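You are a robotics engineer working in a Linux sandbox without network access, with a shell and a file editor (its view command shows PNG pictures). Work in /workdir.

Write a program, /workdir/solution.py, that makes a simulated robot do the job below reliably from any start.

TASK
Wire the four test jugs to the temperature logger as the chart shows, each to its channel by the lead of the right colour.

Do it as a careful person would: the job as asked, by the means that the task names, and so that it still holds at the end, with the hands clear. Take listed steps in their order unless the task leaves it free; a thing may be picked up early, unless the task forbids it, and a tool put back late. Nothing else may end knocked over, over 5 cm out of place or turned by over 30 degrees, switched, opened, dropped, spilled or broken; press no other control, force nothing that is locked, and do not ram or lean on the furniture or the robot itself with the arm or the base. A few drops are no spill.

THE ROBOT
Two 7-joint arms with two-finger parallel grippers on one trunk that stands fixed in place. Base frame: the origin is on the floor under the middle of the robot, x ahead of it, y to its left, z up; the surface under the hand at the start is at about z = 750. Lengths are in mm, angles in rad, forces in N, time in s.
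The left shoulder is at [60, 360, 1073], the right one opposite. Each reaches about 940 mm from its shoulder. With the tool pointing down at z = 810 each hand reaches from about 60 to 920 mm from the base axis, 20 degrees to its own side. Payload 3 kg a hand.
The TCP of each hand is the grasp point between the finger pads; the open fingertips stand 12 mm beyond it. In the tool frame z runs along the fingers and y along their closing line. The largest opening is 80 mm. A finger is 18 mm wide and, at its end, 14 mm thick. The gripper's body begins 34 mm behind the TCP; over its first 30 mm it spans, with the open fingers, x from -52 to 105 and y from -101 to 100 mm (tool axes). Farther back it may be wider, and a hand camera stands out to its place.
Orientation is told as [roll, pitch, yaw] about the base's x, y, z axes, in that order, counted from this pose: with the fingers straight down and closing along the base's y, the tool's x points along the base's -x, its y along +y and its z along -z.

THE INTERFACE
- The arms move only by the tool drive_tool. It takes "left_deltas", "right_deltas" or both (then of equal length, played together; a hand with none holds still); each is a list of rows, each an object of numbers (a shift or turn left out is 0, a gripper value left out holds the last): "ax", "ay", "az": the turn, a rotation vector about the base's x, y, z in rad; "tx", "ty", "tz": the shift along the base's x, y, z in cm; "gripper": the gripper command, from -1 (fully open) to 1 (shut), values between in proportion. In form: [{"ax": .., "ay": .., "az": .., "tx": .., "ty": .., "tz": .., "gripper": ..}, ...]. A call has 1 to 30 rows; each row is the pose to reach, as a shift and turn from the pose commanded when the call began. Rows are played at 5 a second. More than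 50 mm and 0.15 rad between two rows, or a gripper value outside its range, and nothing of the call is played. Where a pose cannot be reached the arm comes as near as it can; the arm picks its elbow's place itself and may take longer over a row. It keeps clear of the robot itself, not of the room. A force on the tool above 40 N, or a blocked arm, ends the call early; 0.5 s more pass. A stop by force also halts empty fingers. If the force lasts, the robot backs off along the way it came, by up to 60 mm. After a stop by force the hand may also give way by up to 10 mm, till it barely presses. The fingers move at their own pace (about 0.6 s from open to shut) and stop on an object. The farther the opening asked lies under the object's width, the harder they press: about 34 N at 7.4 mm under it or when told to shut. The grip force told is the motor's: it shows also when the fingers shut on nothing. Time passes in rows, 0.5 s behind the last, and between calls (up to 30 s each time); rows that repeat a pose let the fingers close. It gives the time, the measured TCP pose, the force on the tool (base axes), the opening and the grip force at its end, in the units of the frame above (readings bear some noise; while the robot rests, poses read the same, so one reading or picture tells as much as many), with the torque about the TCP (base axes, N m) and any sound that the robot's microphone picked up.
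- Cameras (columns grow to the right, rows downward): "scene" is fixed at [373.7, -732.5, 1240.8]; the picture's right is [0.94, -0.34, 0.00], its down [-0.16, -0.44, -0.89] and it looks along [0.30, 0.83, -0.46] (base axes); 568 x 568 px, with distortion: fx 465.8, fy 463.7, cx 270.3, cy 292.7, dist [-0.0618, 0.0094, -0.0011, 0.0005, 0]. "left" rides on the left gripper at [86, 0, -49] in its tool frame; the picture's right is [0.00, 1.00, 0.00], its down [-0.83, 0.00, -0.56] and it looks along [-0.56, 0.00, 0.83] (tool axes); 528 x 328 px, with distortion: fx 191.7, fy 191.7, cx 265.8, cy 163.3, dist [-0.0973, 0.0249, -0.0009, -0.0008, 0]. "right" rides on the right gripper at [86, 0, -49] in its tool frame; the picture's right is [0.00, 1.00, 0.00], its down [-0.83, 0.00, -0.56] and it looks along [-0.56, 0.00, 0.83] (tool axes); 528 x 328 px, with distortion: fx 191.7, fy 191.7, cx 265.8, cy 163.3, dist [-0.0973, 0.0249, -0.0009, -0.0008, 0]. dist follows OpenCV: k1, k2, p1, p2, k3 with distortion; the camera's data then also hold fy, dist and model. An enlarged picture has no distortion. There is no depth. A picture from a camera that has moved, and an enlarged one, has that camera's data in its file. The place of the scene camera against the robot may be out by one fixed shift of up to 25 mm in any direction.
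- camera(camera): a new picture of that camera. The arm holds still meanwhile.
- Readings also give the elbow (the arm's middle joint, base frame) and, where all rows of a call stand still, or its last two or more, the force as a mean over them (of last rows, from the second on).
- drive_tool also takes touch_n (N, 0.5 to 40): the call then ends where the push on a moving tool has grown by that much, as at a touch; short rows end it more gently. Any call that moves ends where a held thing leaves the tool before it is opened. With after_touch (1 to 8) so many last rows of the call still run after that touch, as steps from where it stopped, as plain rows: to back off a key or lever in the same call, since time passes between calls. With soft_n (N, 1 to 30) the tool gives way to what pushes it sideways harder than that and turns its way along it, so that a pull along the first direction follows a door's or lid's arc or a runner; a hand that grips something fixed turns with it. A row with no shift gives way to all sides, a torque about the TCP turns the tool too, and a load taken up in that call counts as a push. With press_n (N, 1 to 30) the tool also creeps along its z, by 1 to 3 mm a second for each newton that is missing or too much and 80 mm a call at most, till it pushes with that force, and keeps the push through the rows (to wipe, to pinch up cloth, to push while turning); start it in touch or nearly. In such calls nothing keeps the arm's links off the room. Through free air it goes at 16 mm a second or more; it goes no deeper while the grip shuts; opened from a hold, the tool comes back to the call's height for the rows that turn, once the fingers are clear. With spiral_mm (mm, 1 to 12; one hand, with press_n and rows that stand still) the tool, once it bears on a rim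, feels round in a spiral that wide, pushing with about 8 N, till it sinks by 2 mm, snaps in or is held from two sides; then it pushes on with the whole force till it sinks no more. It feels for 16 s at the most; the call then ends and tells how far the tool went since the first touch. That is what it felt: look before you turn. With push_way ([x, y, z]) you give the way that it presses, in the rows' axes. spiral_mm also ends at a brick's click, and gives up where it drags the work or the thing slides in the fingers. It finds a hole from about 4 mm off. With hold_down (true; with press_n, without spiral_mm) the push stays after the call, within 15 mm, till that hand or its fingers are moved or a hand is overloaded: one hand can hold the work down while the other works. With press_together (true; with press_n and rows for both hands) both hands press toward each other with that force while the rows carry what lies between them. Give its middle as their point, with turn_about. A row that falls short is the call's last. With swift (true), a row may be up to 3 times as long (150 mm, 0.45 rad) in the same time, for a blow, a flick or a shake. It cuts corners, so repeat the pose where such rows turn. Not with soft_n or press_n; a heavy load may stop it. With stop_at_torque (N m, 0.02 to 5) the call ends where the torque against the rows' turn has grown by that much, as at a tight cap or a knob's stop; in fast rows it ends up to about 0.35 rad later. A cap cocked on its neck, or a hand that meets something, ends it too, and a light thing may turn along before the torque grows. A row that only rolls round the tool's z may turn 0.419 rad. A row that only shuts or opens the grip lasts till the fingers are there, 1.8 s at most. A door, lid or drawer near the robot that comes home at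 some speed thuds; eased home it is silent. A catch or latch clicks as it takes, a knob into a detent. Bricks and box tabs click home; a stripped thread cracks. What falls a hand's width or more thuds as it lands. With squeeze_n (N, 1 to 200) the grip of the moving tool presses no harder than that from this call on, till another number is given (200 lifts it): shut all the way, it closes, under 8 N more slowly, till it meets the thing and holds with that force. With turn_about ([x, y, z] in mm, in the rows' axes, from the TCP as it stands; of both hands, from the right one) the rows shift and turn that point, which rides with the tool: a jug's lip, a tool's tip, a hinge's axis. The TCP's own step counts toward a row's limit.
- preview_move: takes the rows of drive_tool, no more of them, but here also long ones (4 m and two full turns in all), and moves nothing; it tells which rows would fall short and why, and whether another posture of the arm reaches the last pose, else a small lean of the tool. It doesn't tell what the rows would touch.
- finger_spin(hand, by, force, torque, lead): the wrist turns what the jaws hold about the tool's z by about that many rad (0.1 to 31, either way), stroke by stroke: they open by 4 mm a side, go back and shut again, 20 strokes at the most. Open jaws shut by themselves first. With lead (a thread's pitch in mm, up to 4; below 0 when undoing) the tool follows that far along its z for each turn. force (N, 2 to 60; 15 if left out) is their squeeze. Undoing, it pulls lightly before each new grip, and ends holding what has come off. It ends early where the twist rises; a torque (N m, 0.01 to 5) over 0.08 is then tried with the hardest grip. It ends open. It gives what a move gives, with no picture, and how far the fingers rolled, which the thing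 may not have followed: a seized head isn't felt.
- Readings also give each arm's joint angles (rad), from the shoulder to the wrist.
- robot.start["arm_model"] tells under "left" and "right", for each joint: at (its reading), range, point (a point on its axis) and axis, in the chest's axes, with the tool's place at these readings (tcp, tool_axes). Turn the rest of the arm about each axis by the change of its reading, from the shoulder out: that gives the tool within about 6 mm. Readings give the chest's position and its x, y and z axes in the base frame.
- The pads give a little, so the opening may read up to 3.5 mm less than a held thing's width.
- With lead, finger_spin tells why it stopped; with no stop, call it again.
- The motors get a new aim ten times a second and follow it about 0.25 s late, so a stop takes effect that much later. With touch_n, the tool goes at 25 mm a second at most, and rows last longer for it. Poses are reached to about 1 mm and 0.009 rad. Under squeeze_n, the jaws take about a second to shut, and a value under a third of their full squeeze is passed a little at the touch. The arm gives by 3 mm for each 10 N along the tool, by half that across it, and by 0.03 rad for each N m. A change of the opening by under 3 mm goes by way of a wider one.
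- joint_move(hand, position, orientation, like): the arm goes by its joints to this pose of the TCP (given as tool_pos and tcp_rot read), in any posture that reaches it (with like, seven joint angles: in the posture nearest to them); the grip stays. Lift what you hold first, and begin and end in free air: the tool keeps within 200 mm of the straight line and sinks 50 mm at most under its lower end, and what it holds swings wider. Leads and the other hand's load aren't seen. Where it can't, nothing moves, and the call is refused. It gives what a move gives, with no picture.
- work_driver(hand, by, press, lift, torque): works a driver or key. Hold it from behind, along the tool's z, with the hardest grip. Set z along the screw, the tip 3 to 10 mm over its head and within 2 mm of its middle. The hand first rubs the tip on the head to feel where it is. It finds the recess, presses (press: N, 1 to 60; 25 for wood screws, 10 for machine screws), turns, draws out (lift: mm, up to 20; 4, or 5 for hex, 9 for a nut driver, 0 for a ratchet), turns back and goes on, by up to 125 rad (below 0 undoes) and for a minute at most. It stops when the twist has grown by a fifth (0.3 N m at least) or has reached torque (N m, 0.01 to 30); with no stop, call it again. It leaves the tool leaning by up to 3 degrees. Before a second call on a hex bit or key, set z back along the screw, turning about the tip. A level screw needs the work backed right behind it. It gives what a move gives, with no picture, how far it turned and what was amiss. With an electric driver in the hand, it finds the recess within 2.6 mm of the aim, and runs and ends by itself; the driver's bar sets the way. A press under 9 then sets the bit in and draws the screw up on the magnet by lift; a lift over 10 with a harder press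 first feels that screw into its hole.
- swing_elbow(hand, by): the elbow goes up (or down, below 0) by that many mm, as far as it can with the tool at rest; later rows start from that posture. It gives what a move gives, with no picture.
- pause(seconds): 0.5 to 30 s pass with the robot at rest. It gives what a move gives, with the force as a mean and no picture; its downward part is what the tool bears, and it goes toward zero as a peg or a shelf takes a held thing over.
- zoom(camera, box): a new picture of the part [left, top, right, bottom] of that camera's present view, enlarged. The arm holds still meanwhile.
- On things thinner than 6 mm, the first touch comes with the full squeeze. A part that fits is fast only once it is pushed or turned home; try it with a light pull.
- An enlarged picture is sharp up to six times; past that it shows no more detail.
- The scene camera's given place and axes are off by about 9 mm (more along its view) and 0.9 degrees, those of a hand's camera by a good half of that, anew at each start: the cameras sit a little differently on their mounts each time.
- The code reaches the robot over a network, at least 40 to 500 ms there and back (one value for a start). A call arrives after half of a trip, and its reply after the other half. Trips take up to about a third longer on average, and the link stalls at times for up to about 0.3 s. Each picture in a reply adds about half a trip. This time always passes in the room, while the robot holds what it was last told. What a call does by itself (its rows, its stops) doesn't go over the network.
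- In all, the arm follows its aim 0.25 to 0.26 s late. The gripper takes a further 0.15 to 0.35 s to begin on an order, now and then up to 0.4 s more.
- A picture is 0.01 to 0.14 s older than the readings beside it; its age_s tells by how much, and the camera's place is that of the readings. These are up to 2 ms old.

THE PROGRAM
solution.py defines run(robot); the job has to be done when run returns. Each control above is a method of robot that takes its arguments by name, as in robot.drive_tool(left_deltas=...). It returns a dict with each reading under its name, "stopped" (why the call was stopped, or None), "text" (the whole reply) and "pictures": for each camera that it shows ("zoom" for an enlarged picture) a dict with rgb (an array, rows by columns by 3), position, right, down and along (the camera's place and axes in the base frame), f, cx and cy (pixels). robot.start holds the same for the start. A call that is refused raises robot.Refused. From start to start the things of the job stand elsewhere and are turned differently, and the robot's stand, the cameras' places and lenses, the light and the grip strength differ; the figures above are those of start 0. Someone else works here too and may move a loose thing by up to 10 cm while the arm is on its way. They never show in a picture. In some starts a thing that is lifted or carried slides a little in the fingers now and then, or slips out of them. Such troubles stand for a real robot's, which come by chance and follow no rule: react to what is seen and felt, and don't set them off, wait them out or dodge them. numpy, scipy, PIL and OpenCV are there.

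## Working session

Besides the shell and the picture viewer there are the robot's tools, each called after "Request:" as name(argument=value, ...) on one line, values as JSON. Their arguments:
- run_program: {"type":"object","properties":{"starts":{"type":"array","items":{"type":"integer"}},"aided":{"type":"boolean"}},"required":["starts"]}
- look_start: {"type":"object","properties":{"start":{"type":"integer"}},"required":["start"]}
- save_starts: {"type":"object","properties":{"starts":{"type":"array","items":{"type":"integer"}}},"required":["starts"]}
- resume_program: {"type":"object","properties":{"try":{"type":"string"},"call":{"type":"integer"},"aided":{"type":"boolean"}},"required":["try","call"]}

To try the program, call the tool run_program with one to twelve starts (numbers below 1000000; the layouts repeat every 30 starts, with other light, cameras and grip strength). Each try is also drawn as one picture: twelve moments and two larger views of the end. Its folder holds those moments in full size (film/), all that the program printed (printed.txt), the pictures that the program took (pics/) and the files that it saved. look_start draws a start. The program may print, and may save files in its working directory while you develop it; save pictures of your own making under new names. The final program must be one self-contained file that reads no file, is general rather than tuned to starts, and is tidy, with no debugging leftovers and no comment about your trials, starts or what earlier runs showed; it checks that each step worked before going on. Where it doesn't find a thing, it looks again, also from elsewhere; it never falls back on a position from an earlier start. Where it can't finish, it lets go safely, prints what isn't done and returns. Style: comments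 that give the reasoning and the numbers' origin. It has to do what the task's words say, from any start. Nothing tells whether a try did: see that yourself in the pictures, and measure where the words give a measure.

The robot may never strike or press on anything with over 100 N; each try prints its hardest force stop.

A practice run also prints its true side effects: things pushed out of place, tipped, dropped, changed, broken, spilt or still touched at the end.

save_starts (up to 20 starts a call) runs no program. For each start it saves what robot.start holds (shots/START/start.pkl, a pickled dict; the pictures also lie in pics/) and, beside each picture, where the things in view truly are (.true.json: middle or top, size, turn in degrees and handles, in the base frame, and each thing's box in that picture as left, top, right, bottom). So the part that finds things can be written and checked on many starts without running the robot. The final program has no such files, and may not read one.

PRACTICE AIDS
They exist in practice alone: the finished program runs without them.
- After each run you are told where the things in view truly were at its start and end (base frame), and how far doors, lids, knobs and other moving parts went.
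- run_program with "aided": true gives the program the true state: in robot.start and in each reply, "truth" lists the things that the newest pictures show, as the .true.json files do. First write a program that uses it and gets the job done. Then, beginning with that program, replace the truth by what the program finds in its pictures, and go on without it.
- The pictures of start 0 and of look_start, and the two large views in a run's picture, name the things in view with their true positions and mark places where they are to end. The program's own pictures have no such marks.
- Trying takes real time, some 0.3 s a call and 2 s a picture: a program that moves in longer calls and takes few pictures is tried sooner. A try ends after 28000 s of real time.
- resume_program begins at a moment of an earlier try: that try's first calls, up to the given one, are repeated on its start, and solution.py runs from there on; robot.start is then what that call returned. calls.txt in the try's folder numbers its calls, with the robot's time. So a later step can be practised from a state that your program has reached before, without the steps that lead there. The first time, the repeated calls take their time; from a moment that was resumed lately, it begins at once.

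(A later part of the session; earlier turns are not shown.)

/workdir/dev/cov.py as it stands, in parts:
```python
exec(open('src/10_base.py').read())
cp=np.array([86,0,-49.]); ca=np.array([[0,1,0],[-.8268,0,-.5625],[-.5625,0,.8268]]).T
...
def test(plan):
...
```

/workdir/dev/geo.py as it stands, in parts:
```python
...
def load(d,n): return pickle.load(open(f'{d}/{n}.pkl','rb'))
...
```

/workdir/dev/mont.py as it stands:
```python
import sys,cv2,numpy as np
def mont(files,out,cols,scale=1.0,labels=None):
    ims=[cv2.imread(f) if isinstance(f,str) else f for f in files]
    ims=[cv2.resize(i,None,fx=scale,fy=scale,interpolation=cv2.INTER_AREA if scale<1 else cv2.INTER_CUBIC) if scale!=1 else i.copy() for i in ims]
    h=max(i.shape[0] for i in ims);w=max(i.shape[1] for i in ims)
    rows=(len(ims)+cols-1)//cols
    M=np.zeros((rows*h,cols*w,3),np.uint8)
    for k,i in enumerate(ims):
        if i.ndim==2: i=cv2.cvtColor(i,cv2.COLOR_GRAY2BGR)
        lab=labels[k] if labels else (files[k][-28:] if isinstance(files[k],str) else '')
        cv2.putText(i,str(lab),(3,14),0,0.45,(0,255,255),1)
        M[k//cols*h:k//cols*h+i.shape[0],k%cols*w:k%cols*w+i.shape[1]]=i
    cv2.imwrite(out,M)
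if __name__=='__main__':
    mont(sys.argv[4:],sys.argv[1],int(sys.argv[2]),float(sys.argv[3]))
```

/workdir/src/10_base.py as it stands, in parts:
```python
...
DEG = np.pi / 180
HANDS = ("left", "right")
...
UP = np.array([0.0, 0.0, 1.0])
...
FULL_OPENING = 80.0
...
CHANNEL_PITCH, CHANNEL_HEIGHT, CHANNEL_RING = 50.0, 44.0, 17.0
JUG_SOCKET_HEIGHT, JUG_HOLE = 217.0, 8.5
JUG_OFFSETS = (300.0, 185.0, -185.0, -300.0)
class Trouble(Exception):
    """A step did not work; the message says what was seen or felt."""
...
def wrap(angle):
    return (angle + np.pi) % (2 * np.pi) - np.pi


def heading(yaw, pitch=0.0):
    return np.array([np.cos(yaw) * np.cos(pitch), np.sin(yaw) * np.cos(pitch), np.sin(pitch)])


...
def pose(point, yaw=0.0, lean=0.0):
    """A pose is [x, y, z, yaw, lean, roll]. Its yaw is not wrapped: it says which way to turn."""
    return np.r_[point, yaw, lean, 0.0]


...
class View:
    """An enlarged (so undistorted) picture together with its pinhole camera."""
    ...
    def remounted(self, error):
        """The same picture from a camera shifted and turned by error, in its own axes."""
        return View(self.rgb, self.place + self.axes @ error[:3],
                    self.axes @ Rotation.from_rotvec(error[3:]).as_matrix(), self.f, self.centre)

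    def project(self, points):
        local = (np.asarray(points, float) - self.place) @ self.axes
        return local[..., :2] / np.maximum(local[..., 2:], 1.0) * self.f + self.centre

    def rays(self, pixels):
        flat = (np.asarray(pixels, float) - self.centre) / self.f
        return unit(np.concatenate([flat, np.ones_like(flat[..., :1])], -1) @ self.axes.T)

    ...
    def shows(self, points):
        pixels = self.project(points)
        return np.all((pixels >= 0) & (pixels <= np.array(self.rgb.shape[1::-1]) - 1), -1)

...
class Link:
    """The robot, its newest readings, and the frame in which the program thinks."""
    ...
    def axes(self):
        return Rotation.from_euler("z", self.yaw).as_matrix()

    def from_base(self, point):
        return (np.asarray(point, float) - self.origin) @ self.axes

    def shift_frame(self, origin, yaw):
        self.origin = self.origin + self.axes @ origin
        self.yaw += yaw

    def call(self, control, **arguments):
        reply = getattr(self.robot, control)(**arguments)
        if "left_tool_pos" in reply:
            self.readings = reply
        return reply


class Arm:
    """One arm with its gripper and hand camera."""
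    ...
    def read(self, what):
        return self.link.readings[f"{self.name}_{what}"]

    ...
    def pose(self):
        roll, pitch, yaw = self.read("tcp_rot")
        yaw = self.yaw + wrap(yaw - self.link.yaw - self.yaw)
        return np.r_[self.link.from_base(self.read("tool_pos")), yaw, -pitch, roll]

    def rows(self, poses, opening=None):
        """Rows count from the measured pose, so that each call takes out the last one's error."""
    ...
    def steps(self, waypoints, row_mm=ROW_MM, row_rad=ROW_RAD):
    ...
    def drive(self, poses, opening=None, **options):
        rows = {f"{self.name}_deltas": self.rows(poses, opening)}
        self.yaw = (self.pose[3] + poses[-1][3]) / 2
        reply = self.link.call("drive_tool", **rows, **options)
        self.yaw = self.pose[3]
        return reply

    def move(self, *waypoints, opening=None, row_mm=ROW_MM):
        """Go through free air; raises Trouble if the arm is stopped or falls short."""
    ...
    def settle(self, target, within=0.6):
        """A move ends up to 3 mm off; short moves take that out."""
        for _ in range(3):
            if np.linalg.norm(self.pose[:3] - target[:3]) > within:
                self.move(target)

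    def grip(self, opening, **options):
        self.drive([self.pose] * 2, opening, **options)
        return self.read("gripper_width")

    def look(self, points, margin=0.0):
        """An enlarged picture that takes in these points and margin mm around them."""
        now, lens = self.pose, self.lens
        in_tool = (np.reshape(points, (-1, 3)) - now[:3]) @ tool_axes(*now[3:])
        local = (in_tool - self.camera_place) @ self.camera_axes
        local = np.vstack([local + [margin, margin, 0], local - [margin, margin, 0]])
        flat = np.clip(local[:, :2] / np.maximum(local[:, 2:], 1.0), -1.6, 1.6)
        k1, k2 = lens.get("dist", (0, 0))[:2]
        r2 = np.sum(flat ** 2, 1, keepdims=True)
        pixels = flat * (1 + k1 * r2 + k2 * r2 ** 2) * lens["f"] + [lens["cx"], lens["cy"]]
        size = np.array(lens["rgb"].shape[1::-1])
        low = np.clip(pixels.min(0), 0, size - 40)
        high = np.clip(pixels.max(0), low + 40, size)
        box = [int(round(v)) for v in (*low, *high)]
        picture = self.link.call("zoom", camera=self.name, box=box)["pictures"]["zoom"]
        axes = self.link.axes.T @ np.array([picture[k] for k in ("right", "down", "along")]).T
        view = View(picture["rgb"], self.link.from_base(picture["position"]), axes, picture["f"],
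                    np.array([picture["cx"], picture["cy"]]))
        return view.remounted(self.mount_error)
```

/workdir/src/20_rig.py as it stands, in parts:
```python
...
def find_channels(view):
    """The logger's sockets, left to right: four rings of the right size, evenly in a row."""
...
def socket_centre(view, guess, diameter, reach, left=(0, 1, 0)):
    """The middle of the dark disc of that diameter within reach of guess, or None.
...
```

```bash
cd /workdir; sed -i '$d' dev/cov.py; cat >> dev/cov.py <<'E'
test([((-170,170,270,0,35),L+Jg),((-90,242,265,0,30),Jg),((-130,330,280,-40,30),Jg+[0,1]),((-130,120,280,40,30),Jg+[0,1]),((-110,-20,160,35,5),L),((-110,90,160,-40,5),L),((-70,10,110,0,30),L)])
E
python3 dev/cov.py
cat >> src/20_rig.py <<'E'

def locate_logger(arms):
    """Look ahead from one place after another until the row of four sockets shows."""
    for ahead, aside, reach in ((470, 170, 700), (470, 120, 820), (420, 170, 600)):
        for middle in (0, 160):
            for arm in arms:
                arm.move(pose([ahead, arm.side * (aside + middle / 2), 290], 0, 25 * DEG),
                         opening=FULL_OPENING)
                row = find_channels(arm.look([[reach, arm.side * middle + y, CHANNEL_HEIGHT]
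                                              for y in (-170, 170)], 70))
                if row is not None:
                    return row
    raise Trouble("the logger's sockets are not to be seen")


def sight_sockets(arm, sockets):
    """See the sockets from seven poses; gives (socket number, view, pixel) for each sighting.

    The camera's place on the hand shows only when the hand turns, hence the spread in yaw and
    lean. Each pose keeps the sockets out from behind the fingers.
    """
    channels, jugs = [0, 1, 2, 3], [4, 5] if arm.side > 0 else [6, 7]
    near = channels[::arm.side][:2]
    sightings = []
    for x, y, z, yaw, lean, numbers in (
            (-170, 170, 270, 0, 35, channels + jugs), (-130, 330, 280, -40, 30, jugs),
            (-90, 242, 265, 0, 30, jugs), (-130, 120, 280, 40, 30, jugs + near),
            (-110, 10, 160, 35, 5, channels), (-70, 20, 110, 0, 30, channels),
            (-110, 90, 160, -40, 5, channels)):
        arm.move(pose([x, arm.side * y, z], arm.side * yaw * DEG, lean * DEG))
        view = arm.look(sockets[numbers], 25)
        for number in numbers:
            size = CHANNEL_RING if number in channels else JUG_HOLE
            centre = socket_centre(view, sockets[number], size, 18)
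            if centre is not None:
                sightings.append((number, view, view.project(centre)))
    return sightings


def adjust(sightings, sockets):
    """Solve for both cameras' mounting errors and all sockets, so that the rays meet."""
    mount_spread = np.tile([4, 4, 4, DEG / 2, DEG / 2, DEG / 2], 2)     # data sheet

    def misses(values):
        mounts, places = values[:12].reshape(2, 6), values[12:].reshape(-1, 3)
        result = []
        for mount, seen in zip(mounts, sightings):
            for number, view, pixel in seen:
                view = view.remounted(mount)
                result.append(np.cross(places[number] - view.place, view.rays(pixel)))
        return np.array(result)

    fit = least_squares(lambda v: np.r_[misses(v).ravel() / 0.25, v[:12] / mount_spread],
                        np.r_[np.zeros(12), sockets.ravel()], loss="soft_l1", x_scale="jac")
    miss = np.median(np.linalg.norm(misses(fit.x), axis=1))
    return fit.x[:12].reshape(2, 6), fit.x[12:].reshape(-1, 3), miss


def centre_frame_on(link, channels, all_sockets):
    """Origin on the table under the middle of the logger's front, x into it, y to the left."""
    slope = np.polyfit(all_sockets[:, 1], all_sockets[:, 0], 1)[0]
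    in_base = link.origin + all_sockets @ link.axes.T
    link.shift_frame(channels.mean(0) - CHANNEL_HEIGHT * UP, -np.arctan(slope))
    return link.from_base(in_base)


def survey(link, arms):
    """Find the eight sockets (channels, then jugs, left to right) and calibrate the cameras."""
    channels = locate_logger(arms)
    sockets = np.vstack([centre_frame_on(link, channels, channels),
                         [[0, y, JUG_SOCKET_HEIGHT] for y in JUG_OFFSETS]])
    for arm in arms[::-1]:
        arm.park()
    sightings = [[], []]
    for _ in range(3):
        for arm, seen in zip(arms, sightings):
            seen += sight_sockets(arm, sockets)
            arm.park()
        mounts, found, miss = adjust(sightings, sockets)
        counts = np.bincount([s[0] for seen in sightings for s in seen], minlength=8)
        sockets = np.where(counts[:, None] >= 2, found, sockets)
        dbg('survey', counts, miss, np.round(mounts[:, :3], 1).tolist(), np.round(mounts[:, 3:] / DEG, 2).tolist())  # DEV
        if counts.min() >= 2 and miss < 1.0:
            for arm, mount in zip(arms, mounts):
                arm.mount_error = mount
            return centre_frame_on(link, sockets[:4], sockets)
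    raise Trouble("not all sockets could be located")

E
python3 - <<'E'
p='src/10_base.py'; s=open(p).read()
s=s.replace('''    def grip(self''','''    def park(self):
        """Out to its own side and above the jugs, where the other arm never comes."""
        self.move(pose(self.link.from_base([540, self.side * 480, 1060]), 0, 10 * DEG))

    def grip(self''')
s=s.replace('''        return view.remounted(self.mount_error)''','''        dbg_view(self, view.remounted(self.mount_error))  # DEV
        return view.remounted(self.mount_error)''')
s=s.replace('''            self.readings = reply
''','''            self.readings = reply
        dbg_call(self, control, arguments, reply)  # DEV
''')
open(p,'w').write(s)
E
cat > src/05_dev.py <<'E'
import pickle, sys, time
import numpy as np
np.set_printoptions(suppress=True, linewidth=200, precision=2)
DEVS = dict(n=0, truth=None, views=[], t=0)
def dbg(*a):
    print(f"[{DEVS['n']} {DEVS['t']:.0f}s]", *a)
def dbg_call(link, control, arguments, reply):
    if control != 'preview_move': DEVS['n'] += 1
    DEVS['t'] = link.readings['t']
    if reply.get('pictures'): DEVS['truth'] = reply.get('truth')
    with open('trace.txt', 'a') as f:
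        if control in ('drive_tool', 'joint_move'):
            h = arguments.get('hand') or ('left' if 'left_deltas' in arguments else 'right')
            print(DEVS['n'], reply['t'], h[0], np.round(link.from_base(reply[h + '_tool_pos']), 1), np.round(np.degrees(reply[h + '_tcp_rot'][::-1])), 'F', reply[h + '_wrist_force'], 'w', reply[h + '_gripper_width'], np.round(reply[h + '_joint angles'], 1), {k: v for k, v in arguments.items() if 'deltas' not in k} or '', [l[:150] for l in reply['text'].split('\n') if not l.startswith(('left', 'right', 'chest', 't:'))] or '', file=f)
def dbg_view(arm, view):
    import cv2
    fr = sys._getframe(2); tag = fr.f_code.co_name
    link = arm.link
    truth = [dict(name=t['name'].split()[0], c=link.from_base(t['centre']), yaw=t['yaw'], tilt=t.get('tilt')) for t in DEVS['truth'] or [] if 'plug' in t['name']]
    DEVS['plugs'] = truth
    d = dict(n=DEVS['n'], tag=tag, hand=arm.name, png=cv2.imencode('.png', view.rgb)[1], place=view.place, axes=view.axes, f=view.f, centre=view.centre, pose=arm.pose, origin=link.origin, yaw=link.yaw, truth=truth, width=arm.read('gripper_width'),
             loc={k: v for k, v in fr.f_locals.items() if isinstance(v, (str, int, float)) or (isinstance(v, np.ndarray) and v.size < 40)})
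    with open('views.pkl', 'ab') as f: pickle.dump(d, f)
E
cat > dev/exp1.py <<'E'
def run(robot):
    link = Link(robot); arms = [Arm(link, h) for h in HANDS]
    S = survey(link, arms)
    dbg(link.origin, link.yaw / DEG, np.round(S, 1).tolist())
    for arm in arms:
        s = arm.side
        arm.move(pose([-120, s * 30, 300], 0, 45 * DEG)); arm.look([[200, -200, 130], [200, 200, 130], [260, 200, 420], [260, -200, 420]])
        arm.move(pose([-150, s * 240, 120], 0, 35 * DEG)); arm.look([[0, s * 300, 40], [0, s * 185, 40]], 40)
        for y in (110, 330):
            arm.move(pose([-90, s * y, 265], 0, -18 * DEG)); arm.look([[-290, s * y - 160, 0], [10, s * y + 160, 0]])
        if s > 0:
            rep = robot.preview_move(left_deltas=arm.rows([pose([-200, 100, 100], 90 * DEG, 15 * DEG), pose([-200, 100, 15], 170 * DEG, 15 * DEG), pose([-20, -400, 200], 0, 15 * DEG)]))
            print(rep)
        P = [p for p in DEVS['plugs'] if p['name'] == 'white' and p['c'][1] * s > 0]
        if P:
            p = P[0]; c = p['c'].copy(); yaw = wrap(2 * p['yaw'] * DEG) / 2
            c -= 9 * heading(yaw + s * np.pi / 2); c[2] = 7.5
            lean = 15 * DEG
            g = pose(c + 18 * UP - 4.5 * heading(yaw), yaw, lean)
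            arm.move(g + np.r_[-30, 0, 120, 0, 0, 0], g + np.r_[0, 0, 12, 0, 0, 0], opening=42)
            arm.settle(g + np.r_[0, 0, 12, 0, 0, 0])
            arm.look([c], 40)
            arm.drive(arm.steps([g - np.r_[0, 0, 10, 0, 0, 0]], 1.2), touch_n=2.5)
            dbg('touch', arm.pose)
            dbg('w', arm.grip(0))
            arm.move(arm.pose + np.r_[0, 0, 20, 0, 0, 0], row_mm=8)
            dbg('w', arm.read('gripper_width'))
            arm.move(arm.pose + np.r_[-80, 0, 40, 0, 0, 0])
            arm.look([arm.pose[:3]], 45)
            dbg('w', arm.read('gripper_width'), [p for p in DEVS['plugs'] if p['name'] == 'white'], arm.pose)
            arm.grip(80)
            arm.move(arm.pose + np.r_[0, 0, 150, 0, 0, 0])
        arm.park()
E
cat src/05_dev.py src/10_base.py src/20_rig.py dev/exp1.py > solution.py
```

```text
0 [-0.29 -0.33] 0.75 ; 1 [-0.44 -0.33] 0.72 ; 2 [-0.59 -0.33] 0.68 ; 3 [-0.75 -0.33] 0.63 ; 4 [0.49 0.2 ] 0.89 ; 5 [0.06 0.2 ] 0.99 ; 
4 [0.3  0.21] 0.93 ; 5 [-0.3   0.21] 0.93 ; 
4 [0.27 0.17] 0.88 ; 5 [-0.09  0.24] 0.69 ; 0 [-0.26 -0.13] 0.46 X; 1 [-0.33 -0.09] 0.43 X; 
4 [0.18 0.26] 0.63 ; 5 [-0.14  0.2 ] 0.82 ; 0 [-0.46 -0.54] 0.66 ; 1 [-0.69 -0.67] 0.65 ; 
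0 [0.05 0.3 ] 0.65 ; 1 [-0.1   0.24] 0.71 ; 2 [-0.29  0.16] 0.75 ; 3 [-0.5   0.07] 0.76 ; 
0 [0.25 0.18] 0.72 ; 1 [0.08 0.26] 0.67 ; 2 [-0.06  0.33] 0.61 ; 3 [-0.19  0.39] 0.55 ; 
0 [0.36 0.08] 0.88 ; 1 [0.08 0.08] 0.93 ; 2 [-0.19  0.08] 0.92 ; 3 [-0.47  0.08] 0.84 ; 
[0.31 0.26 0.26] [0.05 0.06 0.04] [[0.2, 0.18, 0.23], [0.29, 0.25, 0.23], [0.27, 0.21, 0.22]]
```

Request:
run_program(starts=[0,1,5,22], aided=true)

```text
start 0: the program crashed; ended at 8 s after 4 calls; force stops 1, the hardest at 40 N; side effects: none; picture: runs/007_start0/film.png
truly, at the start (base frame, mm): yellow lead middle [616.0, 52.0, 753.0]; yellow plug middle [651.0, 327.0, 757.0], turned 173.0 degrees; yellow plug middle [579.0, -223.0, 757.0], turned 172.0 degrees; white lead middle [682.0, 16.0, 753.0]; white plug middle [689.0, 293.0, 757.0], turned -175.0 degrees; white plug middle [675.0, -261.0, 757.0], turned 176.0 degrees; red lead middle [506.0, -26.0, 753.0]; red plug middle [500.0, 251.0, 757.0], turned -178.0 degrees; red plug middle [510.0, -302.0, 757.0], turned -180.0 degrees; blue lead middle [575.0, -42.0, 753.0]; blue plug middle [600.0, 234.0, 757.0], turned 175.0 degrees; blue plug middle [548.0, -317.0, 757.0], turned 174.0 degrees
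truly, at the end (base frame, mm): yellow lead middle [616.0, 52.0, 753.0]; yellow plug middle [651.0, 327.0, 757.0], turned 173.0 degrees; yellow plug middle [579.0, -223.0, 757.0], turned 172.0 degrees; white lead middle [682.0, 16.0, 753.0]; white plug middle [689.0, 293.0, 757.0], turned -175.0 degrees; white plug middle [675.0, -261.0, 757.0], turned 176.0 degrees; red lead middle [506.0, -26.0, 753.0]; red plug middle [500.0, 251.0, 757.0], turned -178.0 degrees; red plug middle [510.0, -302.0, 757.0], turned -180.0 degrees; blue lead middle [575.0, -42.0, 753.0]; blue plug middle [600.0, 234.0, 757.0], turned 175.0 degrees; blue plug middle [548.0, -317.0, 757.0], turned 174.0 degrees; large steel spring middle [605.0, -620.0, 766.0], turned -90.0 degrees; white pump bellows middle [595.0, -700.0, 770.0], turned -90.0 degrees; black lid housing middle [761.0, -710.0, 779.0], turned -90.0 degrees
Traceback (most recent call last):
  File "solution.py", line 399, in run
    S = survey(link, arms)
  File "solution.py", line 381, in survey
    arm.park()
    ~~~~~~~~^^
  File "solution.py", line 210, in park
    self.move(pose(self.link.from_base([540, self.side * 480, 1060]), 0, 10 * DEG))
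    ~~~~~~~~~^^^^^^^^^^^^^^^^^^^^^^^^^^^^^^^^^^^^^^^^^^^^^^^^^^^^^^^^^^^^^^^^^^^^^^
  File "solution.py", line 197, in move
    raise Trouble(reply["stopped"])
<run_path>.Trouble: stopped in row 8 (left hand): the force on the tool passed its limit at 40 N (the readings are from after the stop); the commanded pose is now the measured one

start 1: the program ran to its end; ended at 120 s after 77 calls; force stops 0; side effects: none; picture: runs/007_start1/film.png
truly, at the start (base frame, mm): yellow lead middle [502.0, -121.0, 753.0]; yellow plug middle [518.0, 155.0, 757.0], turned 177.0 degrees; yellow plug middle [484.0, -398.0, 757.0], turned 176.0 degrees; white lead middle [618.0, 109.0, 753.0]; white plug middle [604.0, 385.0, 757.0], turned -171.0 degrees; white plug middle [631.0, -168.0, 757.0], turned -179.0 degrees; red lead middle [483.0, -20.0, 753.0]; red plug middle [463.0, 257.0, 757.0], turned -175.0 degrees; red plug middle [505.0, -296.0, 757.0], turned -172.0 degrees; blue lead middle [562.0, 33.0, 753.0]; blue plug middle [558.0, 310.0, 757.0], turned -179.0 degrees; blue plug middle [564.0, -244.0, 757.0], turned 180.0 degrees
truly, at the end (base frame, mm): yellow lead middle [502.0, -121.0, 753.0]; yellow plug middle [518.0, 155.0, 757.0], turned 177.0 degrees; yellow plug middle [484.0, -398.0, 757.0], turned 176.0 degrees; white lead middle [576.0, 138.0, 754.0]; white plug middle [522.0, 408.0, 758.0], turned -172.0 degrees; white plug middle [631.0, -133.0, 758.0], turned 161.0 degrees; red lead middle [483.0, -20.0, 753.0]; red plug middle [463.0, 257.0, 757.0], turned -175.0 degrees; red plug middle [505.0, -296.0, 757.0], turned -172.0 degrees; blue lead middle [562.0, 33.0, 753.0]; blue plug middle [559.0, 310.0, 758.0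], turned -153.0 degrees; blue plug middle [565.0, -244.0, 758.0], turned 166.0 degrees; large steel spring middle [555.0, -570.0, 766.0], turned -90.0 degrees; white pump bellows middle [545.0, -650.0, 770.0], turned -90.0 degrees; black lid housing middle [711.0, -660.0, 779.0], turned -90.0 degrees
, 'corners': [[629.0, -132.0, 757.0], [606.0, 349.0, 757.0], [606.0, 349.0, 757.0], [629.0, -132.0, 757.0]], 'top_z': 757.0}, {'name': 'white plug', 'centre': [604.0, 385.0, 757.0], 'size': [15.0, 15.0, 76.0], 'yaw': -171.0, 'tilt': 90, 'foot_top_z': [750.0, 765.0]}, {'name': 'white plug', 'centre': [631.0, -168.0, 757.0], 'size': [15.0, 15.0, 76.0], 'yaw': -179.0, 'tilt': 90, 'foot_top_z': [749.0, 765.0]}, {'name': 'red lead', 'centre': [483.0, -20.0, 753.0], 'corners': [[500.0, -260.0, 757.0], [466.0, 221.0, 757.0], [466.0, 221.0, 757.0], [500.0, -260.0, 757.0]], 'top_z': 757.0}, {'name': 'red plug', 'centre': [463.0, 257.0, 757.0], 'size': [15.0, 15.0, 76.0], 'yaw': -175.0, 'tilt': 90, 'foot_top_z': [749.0, 766.0]}, {'name': 'red plug', 'centre': [505.0, -296.0, 757.0], 'size': [15.0, 15.0, 76.0], 'yaw': -172.0, 'tilt': 90, 'foot_top_z': [749.0, 766.0]}, {'name': 'blue lead', 'centre': [562.0, 33.0, 753.0], 'corners': [[563.0, -208.0, 757.0], [559.0, 274.0, 757.0], [559.0, 274.0, 757.0], [563.0, -208.0, 757.0]], 'top_z': 757.0}, {'name': 'blue plug', 'centre': [558.0, 310.0, 757.0], 'size': [15.0, 15.0, 76.0], 'yaw': -179.0, 'tilt': 90, 'foot_top_z': [749.0, 766.0]}, {'name': 'blue plug', 'centre': [564.0, -244.0, 757.0], 'size': [15.0, 15.0, 76.0], 'yaw': 180.0, 'tilt': 90, 'foot_top_z': [749.0, 766.0]}, {'name': 'large steel spring', 'centre': [555.0, -570.0, 766.0], 'size': [34.0, 34.0, 32.0], 'yaw': -90.0, 'tilt': 0, 'foot_top_z': [750.0, 782.0]}, {'name': 'white pump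 bellows', 'centre': [545.0, -650.0, 770.0], 'size': [56.0, 56.0, 40.0], 'yaw': -90.0, 'tilt': 0, 'foot_top_z': [750.0, 790.0]}, {'name': 'black lid housing', 'centre': [711.0, -660.0, 779.0], 'size': [104.0, 155.0, 58.0], 'yaw': -90.0, 'tilt': 0, 'foot_top_z': [750.0, 808.0], 'handles': [[653.0, -660.0, 780.0]]}], 'pictures': {}}
[48 73s] touch [-93.08 376.55  24.61   0.15   0.27  -0.01]
[49 76s] w 33.3
[50 77s] w 33.3
[52 78s] w 33.3 [{'name': 'white', 'c': array([-169.16,  383.89,   67.61]), 'yaw': -178.0, 'tilt': 90}, {'name': 'white', 'c': array([ -64.82, -150.44,    8.61]), 'yaw': 17.0, 'tilt': 90}] [-171.49  374.39   84.31    0.16    0.27   -0.  ]
[69 109s] touch [ -72.19 -142.52   23.51    0.34    0.27    0.  ]
[70 110s] w 0.1
[71 112s] w 0.1
[73 113s] w 0.1 [{'name': 'white', 'c': array([-172.09,  407.9 ,    8.61]), 'yaw': -172.0, 'tilt': 90}, {'name': 'white', 'c': array([ -64.76, -133.44,    8.61]), 'yaw': 161.0, 'tilt': 90}] [-152.69 -140.97   85.21    0.34    0.27    0.  ]

start 5: the program ran to its end; ended at 99 s after 75 calls; force stops 0; side effects: none; picture: runs/007_start5/film.png
truly, at the start (base frame, mm): yellow lead middle [477.0, 76.0, 753.0]; yellow plug middle [479.0, 353.0, 757.0], turned -180.0 degrees; yellow plug middle [474.0, -201.0, 757.0], turned 179.0 degrees; white lead middle [566.0, 151.0, 753.0]; white plug middle [555.0, 427.0, 757.0], turned -172.0 degrees; white plug middle [576.0, -126.0, 757.0], turned -180.0 degrees; red lead middle [419.0, 138.0, 753.0]; red plug middle [428.0, 414.0, 757.0], turned 179.0 degrees; red plug middle [408.0, -139.0, 757.0], turned 177.0 degrees; blue lead middle [531.0, 53.0, 753.0]; blue plug middle [528.0, 330.0, 757.0], turned -179.0 degrees; blue plug middle [532.0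, -224.0, 757.0], turned 180.0 degrees
truly, at the end (base frame, mm): yellow lead middle [477.0, 76.0, 753.0]; yellow plug middle [479.0, 353.0, 758.0], turned -179.0 degrees; yellow plug middle [474.0, -201.0, 757.0], turned 179.0 degrees; white lead middle [496.0, 158.0, 753.0]; white plug middle [473.0, 433.0, 758.0], turned 11.0 degrees; white plug middle [497.0, -119.0, 758.0], turned 166.0 degrees; red lead middle [419.0, 138.0, 753.0]; red plug middle [428.0, 414.0, 757.0], turned 179.0 degrees; red plug middle [408.0, -139.0, 757.0], turned 177.0 degrees; blue lead middle [532.0, 53.0, 753.0]; blue plug middle [529.0, 330.0, 758.0], turned -129.0 degrees; blue plug middle [534.0, -224.0, 758.0], turned 151.0 degrees; large steel spring middle [505.0, -470.0, 766.0], turned -90.0 degrees; white pump bellows middle [495.0, -550.0, 770.0], turned -90.0 degrees; black lid housing middle [661.0, -560.0, 779.0], turned -90.0 degrees
3.0], 'corners': [[574.0, -90.0, 757.0], [557.0, 392.0, 757.0], [557.0, 392.0, 757.0], [574.0, -90.0, 757.0]], 'top_z': 757.0}, {'name': 'white plug', 'centre': [555.0, 427.0, 757.0], 'size': [15.0, 15.0, 76.0], 'yaw': -172.0, 'tilt': 90, 'foot_top_z': [750.0, 765.0]}, {'name': 'white plug', 'centre': [576.0, -126.0, 757.0], 'size': [15.0, 15.0, 76.0], 'yaw': -180.0, 'tilt': 90, 'foot_top_z': [749.0, 765.0]}, {'name': 'red lead', 'centre': [419.0, 138.0, 753.0], 'corners': [[427.0, 379.0, 757.0], [427.0, 379.0, 757.0], [409.0, -103.0, 757.0], [409.0, -103.0, 757.0]], 'top_z': 757.0}, {'name': 'red plug', 'centre': [428.0, 414.0, 757.0], 'size': [15.0, 15.0, 76.0], 'yaw': 179.0, 'tilt': 90, 'foot_top_z': [749.0, 766.0]}, {'name': 'red plug', 'centre': [408.0, -139.0, 757.0], 'size': [15.0, 15.0, 76.0], 'yaw': 177.0, 'tilt': 90, 'foot_top_z':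 [749.0, 766.0]}, {'name': 'blue lead', 'centre': [531.0, 53.0, 753.0], 'corners': [[532.0, -188.0, 757.0], [529.0, 294.0, 757.0], [529.0, 294.0, 757.0], [532.0, -188.0, 757.0]], 'top_z': 757.0}, {'name': 'blue plug', 'centre': [528.0, 330.0, 757.0], 'size': [15.0, 15.0, 76.0], 'yaw': -179.0, 'tilt': 90, 'foot_top_z': [749.0, 766.0]}, {'name': 'blue plug', 'centre': [532.0, -224.0, 757.0], 'size': [15.0, 15.0, 76.0], 'yaw': 180.0, 'tilt': 90, 'foot_top_z': [749.0, 766.0]}, {'name': 'large steel spring', 'centre': [505.0, -470.0, 766.0], 'size': [34.0, 34.0, 32.0], 'yaw': -90.0, 'tilt': 0, 'foot_top_z': [750.0, 782.0]}, {'name': 'white pump bellows', 'centre': [495.0, -550.0, 770.0], 'size': [56.0, 56.0, 40.0], 'yaw': -90.0, 'tilt': 0, 'foot_top_z': [750.0, 790.0]}, {'name': 'black lid housing', 'centre': [661.0, -560.0, 779.0], 'size': [104.0, 155.0, 58.0], 'yaw': -90.0, 'tilt': 0, 'foot_top_z': [750.0, 808.0], 'handles': [[603.0, -560.0, 780.0]]}], 'pictures': {}}
[48 61s] touch [-93.39 317.36  24.59   0.14   0.26   0.  ]
[49 62s] w 33.1
[50 64s] w 33.1
[52 64s] w 33.1 [{'name': 'white', 'c': array([-172.34,  326.69,   68.89]), 'yaw': -101.0, 'tilt': 91}, {'name': 'white', 'c': array([ -67.82, -208.83,    8.89]), 'yaw': 101.0, 'tilt': 90}] [-175.69  317.07   85.39    0.14    0.26    0.  ]
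[67 88s] touch [ -72.07 -199.85   24.49    0.04    0.26   -0.  ]
[68 90s] w 32.7
[69 91s] w 32.7
[71 93s] w 32.7 [{'name': 'white', 'c': array([-174.37,  333.68,    8.89]), 'yaw': -148.0, 'tilt': 90}, {'name': 'white', 'c': array([-146.83, -208.2 ,   69.89]), 'yaw': 178.0, 'tilt': 91}] [-150.97 -199.72   86.09    0.04    0.26    0.  ]

start 22: the program ran to its end; ended at 91 s after 75 calls; force stops 0; side effects: none; picture: runs/007_start22/film.png
truly, at the start (base frame, mm): yellow lead middle [520.0, 10.0, 753.0]; yellow plug middle [527.0, 287.0, 757.0], turned 179.0 degrees; yellow plug middle [512.0, -266.0, 757.0], turned 178.0 degrees; white lead middle [631.0, -61.0, 753.0]; white plug middle [630.0, 216.0, 757.0], turned -174.0 degrees; white plug middle [631.0, -338.0, 757.0], turned 178.0 degrees; red lead middle [470.0, 26.0, 753.0]; red plug middle [462.0, 303.0, 757.0], turned -178.0 degrees; red plug middle [477.0, -251.0, 757.0], turned -179.0 degrees; blue lead middle [584.0, 89.0, 753.0]; blue plug middle [588.0, 366.0, 757.0], turned 180.0 degrees; blue plug middle [578.0, -188.0, 757.0], turned 178.0 degrees; large steel spring middle [555.0, -570.0, 766.0], turned -90.0 degrees
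truly, at the end (base frame, mm): yellow lead middle [520.0, 10.0, 753.0]; yellow plug middle [527.0, 287.0, 757.0], turned 179.0 degrees; yellow plug middle [512.0, -266.0, 757.0], turned 178.0 degrees; white lead middle [557.0, -53.0, 753.0]; white plug middle [548.0, 224.0, 758.0], turned -117.0 degrees; white plug middle [550.0, -330.0, 758.0], turned 165.0 degrees; red lead middle [470.0, 26.0, 753.0]; red plug middle [462.0, 303.0, 757.0], turned -178.0 degrees; red plug middle [477.0, -251.0, 757.0], turned -179.0 degrees; blue lead middle [584.0, 89.0, 753.0]; blue plug middle [589.0, 366.0, 758.0], turned -113.0 degrees; blue plug middle [579.0, -188.0, 758.0], turned 146.0 degrees; large steel spring middle [555.0, -570.0, 766.0], turned -90.0 degrees; white pump bellows middle [545.0, -650.0, 770.0], turned -90.0 degrees; black lid housing middle [711.0, -660.0, 779.0], turned -90.0 degrees
.0], 'corners': [[631.0, -302.0, 757.0], [630.0, 180.0, 757.0], [630.0, 180.0, 757.0], [631.0, -302.0, 757.0]], 'top_z': 757.0}, {'name': 'white plug', 'centre': [630.0, 216.0, 757.0], 'size': [15.0, 15.0, 76.0], 'yaw': -174.0, 'tilt': 90, 'foot_top_z': [750.0, 765.0]}, {'name': 'white plug', 'centre': [631.0, -338.0, 757.0], 'size': [15.0, 15.0, 76.0], 'yaw': 178.0, 'tilt': 90, 'foot_top_z': [749.0, 765.0]}, {'name': 'red lead', 'centre': [470.0, 26.0, 753.0], 'corners': [[476.0, -215.0, 757.0], [463.0, 267.0, 757.0], [463.0, 267.0, 757.0], [476.0, -215.0, 757.0]], 'top_z': 757.0}, {'name': 'red plug', 'centre': [462.0, 303.0, 757.0], 'size': [15.0, 15.0, 76.0], 'yaw': -178.0, 'tilt': 90, 'foot_top_z': [749.0, 766.0]}, {'name': 'red plug', 'centre': [477.0, -251.0, 757.0], 'size': [15.0, 15.0, 76.0], 'yaw': -179.0, 'tilt': 90, 'foot_top_z': [749.0, 766.0]}, {'name': 'blue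 lead', 'centre': [584.0, 89.0, 753.0], 'corners': [[578.0, -152.0, 757.0], [587.0, 330.0, 757.0], [587.0, 330.0, 757.0], [578.0, -152.0, 757.0]], 'top_z': 757.0}, {'name': 'blue plug', 'centre': [588.0, 366.0, 757.0], 'size': [15.0, 15.0, 76.0], 'yaw': 180.0, 'tilt': 90, 'foot_top_z': [749.0, 766.0]}, {'name': 'blue plug', 'centre': [578.0, -188.0, 757.0], 'size': [15.0, 15.0, 76.0], 'yaw': 178.0, 'tilt': 90, 'foot_top_z': [749.0, 766.0]}, {'name': 'large steel spring', 'centre': [555.0, -570.0, 766.0], 'size': [34.0, 34.0, 32.0], 'yaw': -90.0, 'tilt': 0, 'foot_top_z': [750.0, 782.0]}, {'name': 'white pump bellows', 'centre': [545.0, -650.0, 770.0], 'size': [56.0, 56.0, 40.0], 'yaw': -90.0, 'tilt': 0, 'foot_top_z': [750.0, 790.0]}, {'name': 'black lid housing', 'centre': [711.0, -660.0, 779.0], 'size': [104.0, 155.0, 58.0], 'yaw': -90.0, 'tilt': 0, 'foot_top_z': [750.0, 808.0], 'handles': [[653.0, -660.0, 780.0]]}], 'pictures': {}}
[46 55s] touch [-69.82 208.36  25.5    0.1    0.26  -0.  ]
[47 57s] w 32.8
[48 58s] w 32.8
[50 59s] w 32.8 [{'name': 'white', 'c': array([-147.43,  218.72,   69.8 ]), 'yaw': -152.0, 'tilt': 91}, {'name': 'white', 'c': array([ -64.1 , -321.23,    9.8 ]), 'yaw': 169.0, 'tilt': 90}] [-149.32  209.21   85.5     0.1     0.26    0.  ]
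[67 82s] touch [ -68.2  -310.24   25.2    -0.      0.26    0.  ]
[68 84s] w 32.8
[69 85s] w 32.8
[71 86s] w 32.8 [{'name': 'white', 'c': array([-148.43,  224.72,    9.8 ]), 'yaw': -169.0, 'tilt': 90}, {'name': 'white', 'c': array([-144.1 , -318.28,   67.8 ]), 'yaw': 176.0, 'tilt': 91}] [-148.3  -309.18   84.5    -0.      0.26    0.  ]
```

```bash
cd /workdir; cat runs/007_start0/trace.txt | cut -c1-150; for s in 1 5 22; do grep -a "^\[" runs/007_start$s/printed.txt | head -2 | cut -c1-330; done; grep -a -v "^\[" runs/007_start22/printed.txt | sed 's/truth.*//' | cut -c1-1200; cut -c1-130 runs/007_start22/trace.txt | head -22; rm v/*; python3 -c "
import cv2
i=cv2.imread('runs/007_start0/film.png'); print(i.shape); h=i.shape[0]; cv2.imwrite('v/a.png',cv2.resize(i[h//2:],None,fx=.7,fy=.7,interpolation=cv2.INTER_AREA))"
```

```text
1 1.6 l [470.9 169.9 290.9] [ -0. -25.  -0.] F [0.8, 0.3, -0.1] w 79.8 [ 0.3 -0.4  0.2  2.7 -0.3  0.4  0.7]  
3 5.1 r [-194.4 -431.1  309.6] [ -0. -10.   0.] F [0.8, 0.0, -0.3] w 80.0 [-0.1 -0.2 -0.2  2.4  0.   0.8 -0.2]  
4 7.7 l [-209.6  499.   310.5] [ -0. -11.   0.] F [-1.4, -4.4, 0.6] w 79.8 [ 0.2 -0.3 -0.4  2.5 -0.1  0.8 -0.1]  ['stops so far: 1, the hardest at 40 
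[34 48s] survey [9 9 9 9 4 4 4 3] 0.21187298378295322 [[2.4, 5.3, -3.8], [-1.8, 1.0, -6.8]] [[0.35, 0.12, 0.62], [-0.18, 0.1, -0.27]]
[34 48s] [695.35   0.64 749.39] 0.17758023630353378 [[0.1, 75.0, 44.0], [0.1, 25.0, 44.0], [-0.0, -25.0, 44.0], [-0.1, -74.9, 44.0], [-0.3, 299.7, 218.1], [-0.2, 184.8, 218.0], [-0.6, -185.0, 217.8], [0.0, -299.7, 217.7]]
[34 40s] survey [9 9 9 9 4 4 4 4] 0.28384893001594513 [[-2.8, -0.5, -3.4], [2.0, 2.0, 1.9]] [[-0.05, 0.33, 0.42], [0.08, 0.22, -0.17]]
[34 40s] [644.8   98.51 749.11] -0.26894511479068206 [[-0.1, 74.7, 44.0], [0.0, 24.9, 44.0], [-0.0, -24.9, 44.1], [0.1, -74.7, 44.0], [0.4, 300.0, 217.4], [0.4, 184.1, 217.4], [0.3, -184.7, 217.8], [0.5, -299.4, 217.9]]
[34 38s] survey [9 9 9 9 3 4 4 3] 0.19404579301413916 [[4.6, -1.3, 1.3], [1.6, -1.0, -4.0]] [[-0.03, 0.05, 0.66], [0.34, 0.22, -0.22]]
[34 38s] [695.29  -0.81 748.2 ] -0.03521474088145839 [[-0.0, 75.1, 44.0], [-0.0, 25.0, 44.1], [-0.0, -25.0, 44.0], [0.1, -75.1, 43.9], [0.2, 300.4, 218.2], [0.1, 184.8, 218.1], [0.2, -185.2, 218.1], [0.1, -300.4, 218.1]]
{'stopped': None, 'text': 'left hand would fall short: row 2, 3 (row 2: joint 2, 7 at its end (1 is at the shoulder); short by 39.0 mm and 0.663 rad; no clear posture reaches the last pose from here)', 'left hand would fall short': 'row 2, 3 (row 2: joint 2, 7 at its end (1 is at the shoulder); short by 39.0 mm and 0.663 rad; no clear posture reaches the last pose from here)', '
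1 1.6 l [469.4 170.6 290.4] [  0. -25.   0.] F [0.5, 0.6, -0.1] w 80.0 [ 0.1 -0.4  0.3  2.7 -0.1  0.4  0.6]  
3 3.3 r [-165.  -468.4  309.9] [  1. -10.   0.] F [-0.3, 0.1, 0.4] w 79.9 [-0.1 -0.2 -0.2  2.4  0.   0.8 -0.3]  
4 5.5 l [-149.8  490.6  309.4] [  1. -10.  -0.] F [-0.5, -0.4, -0.8] w 80.0 [ 0.  -0.2 -0.3  2.4 -0.   0.8 -0.2]  
5 7.8 l [-169.6  169.1  270.9] [  1. -35.  -0.] F [0.0, -0.4, -0.7] w 80.0 [-0.2 -0.2  0.6  2.6 -0.6  0.2  1. ]  
7 9.7 l [-130.9  331.5  280.2] [-39. -30.   0.] F [-0.5, 0.1, 0.9] w 80.0 [ 0.8 -0.3 -0.8  2.6  0.3  0.4 -0.9]  
9 11.4 l [-89.5 241.7 263.7] [  1. -30.   0.] F [0.1, -0.1, -0.4] w 80.0 [ 0.4 -0.  -0.2  2.4 -0.5  0.2  0.7]  
11 13.1 l [-129.8  119.4  280.6] [ 41. -30.  -0.] F [-1.1, -0.5, -0.6] w 80.0 [ 0.5  0.   0.   2.2 -0.7  0.9  1.7]  
13 14.6 l [-109.6   10.6  159. ] [35. -5.  0.] F [-1.0, 0.1, 1.1] w 80.0 [ 0.5  0.5  0.2  1.9 -0.2  0.8  1.4]  
15 16.6 l [-70.7  18.9 111.8] [  1. -30.  -0.] F [-0.4, -0.9, -0.7] w 80.0 [ 0.7  0.5 -0.1  2.  -0.9  0.3  1.4]  
17 18.7 l [-110.1   90.4  158.9] [-39.  -5.  -0.] F [0.7, -1.2, 0.1] w 80.0 [-0.1  0.4  0.6  2.1 -0.3  0.6 -0. ]  
19 21.5 l [-150.3  491.6  310.5] [  1. -10.   0.] F [0.1, -0.6, 0.2] w 80.0 [-0.5 -0.2  0.2  2.4  0.1  0.8 -0.3]  
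20 23.4 r [-169.8 -170.1  269.4] [  1. -35.  -0.] F [0.2, -1.1, -0.1] w 79.9 [-0.3 -0.3  0.7  2.7 -0.4  0.1  0.8]  
22 25.5 r [-130.5 -330.6  281.3] [ 41. -30.   0.] F [0.4, 0.6, 0.1] w 79.9 [ 0.8 -0.3 -0.8  2.5  0.4  0.4 -1.1]  
24 27.4 r [ -89.8 -242.1  265. ] [  0. -30.  -0.] F [0.0, -0.6, 0.3] w 79.9 [ 0.4 -0.  -0.3  2.4 -0.4  0.2  0.5]  
26 29.1 r [-130.7 -120.1  280.2] [-39. -30.   1.] F [0.2, -0.6, 0.2] w 79.9 [ 0.6  0.  -0.   2.2 -0.7  0.8  1.7]  
28 30.9 r [-109.7  -10.5  160.4] [-34.  -5.  -0.] F [0.4, -0.8, 0.0] w 79.9 [ 0.5  0.4  0.1  1.9 -0.2  0.8  1.3]  
30 32.9 r [-69.7 -19.1 109.2] [  1. -30.   0.] F [-0.7, 0.6, 0.6] w 79.9 [ 0.7  0.5 -0.2  2.  -0.9  0.2  1.3]  
32 34.9 r [-110.3  -90.5  160.1] [41. -5.  0.] F [-1.3, -0.1, 0.3] w 79.9 [-0.1  0.4  0.6  2.1 -0.3  0.6 -0.1]  
34 37.8 r [-165.7 -467.7  310.3] [  1. -10.  -1.] F [-0.4, 0.9, -0.6] w 79.9 [-0.5 -0.2  0.2  2.4  0.1  0.8 -0.4]  
35 42.8 l [-122.    30.   300.8] [ -0. -45.   0.] F [-0.1, 0.8, 0.8] w 80.0 [-1.1 -0.5  1.6  2.3 -0.1  0.1  0.9]  
37 45.0 l [-149.7  239.3  118.7] [  0. -35.  -0.] F [0.3, 0.9, -0.8] w 80.0 [-2.  -0.5  2.2  2.7 -0.4 -0.4  0.8]  
39 47.1 l [-88.6 109.9 266.1] [-0. 18. -0.] F [0.0, 0.9, -0.3] w 80.0 [-2.2 -0.5  2.4  1.6  0.4  1.5  0.2]  
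(1000, 1280, 3)
```

View /workdir/v/a.png

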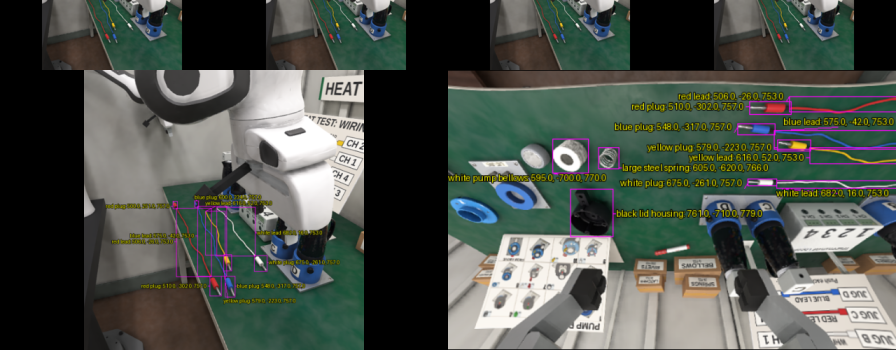

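```bash
cd /workdir; cat > dev/env.py <<'E'
import glob, pickle, sys, os, time
from mont import mont
for _f in sorted(glob.glob('/workdir/src/[0-9]*.py')): exec(compile(open(_f).read(), _f, 'exec'))
def dbg(*a): pass
def views(d, tag=None):
    if not os.path.isdir(d): d = glob.glob(f'/workdir/runs/{d}')[0]
    out = []
    with open(d + '/views.pkl', 'rb') as f:
        while True:
            try: r = pickle.load(f)
            except EOFError: break
            if tag and r['tag'] != tag: continue
            v = View(cv2.imdecode(r['png'], 1), r['place'], r['axes'], r['f'], r['centre']); v.d = r; v.n = r['n']; v.run = os.path.basename(d); out.append(v)
    return out
def bgr(v): return np.ascontiguousarray(np.clip(v.rgb if hasattr(v, 'rgb') else v, 0, 255).astype(np.uint8)[..., ::-1])
E
cat > dev/t4.py <<'E'
from env import *
V=views('007_start22')[15:21]+views('007_start1')[15:18]
mont([bgr(v) for v in V],'v/a.png',3,1,[v.n for v in V])
E
python3 dev/t4.py
```

```text
(no output)
```

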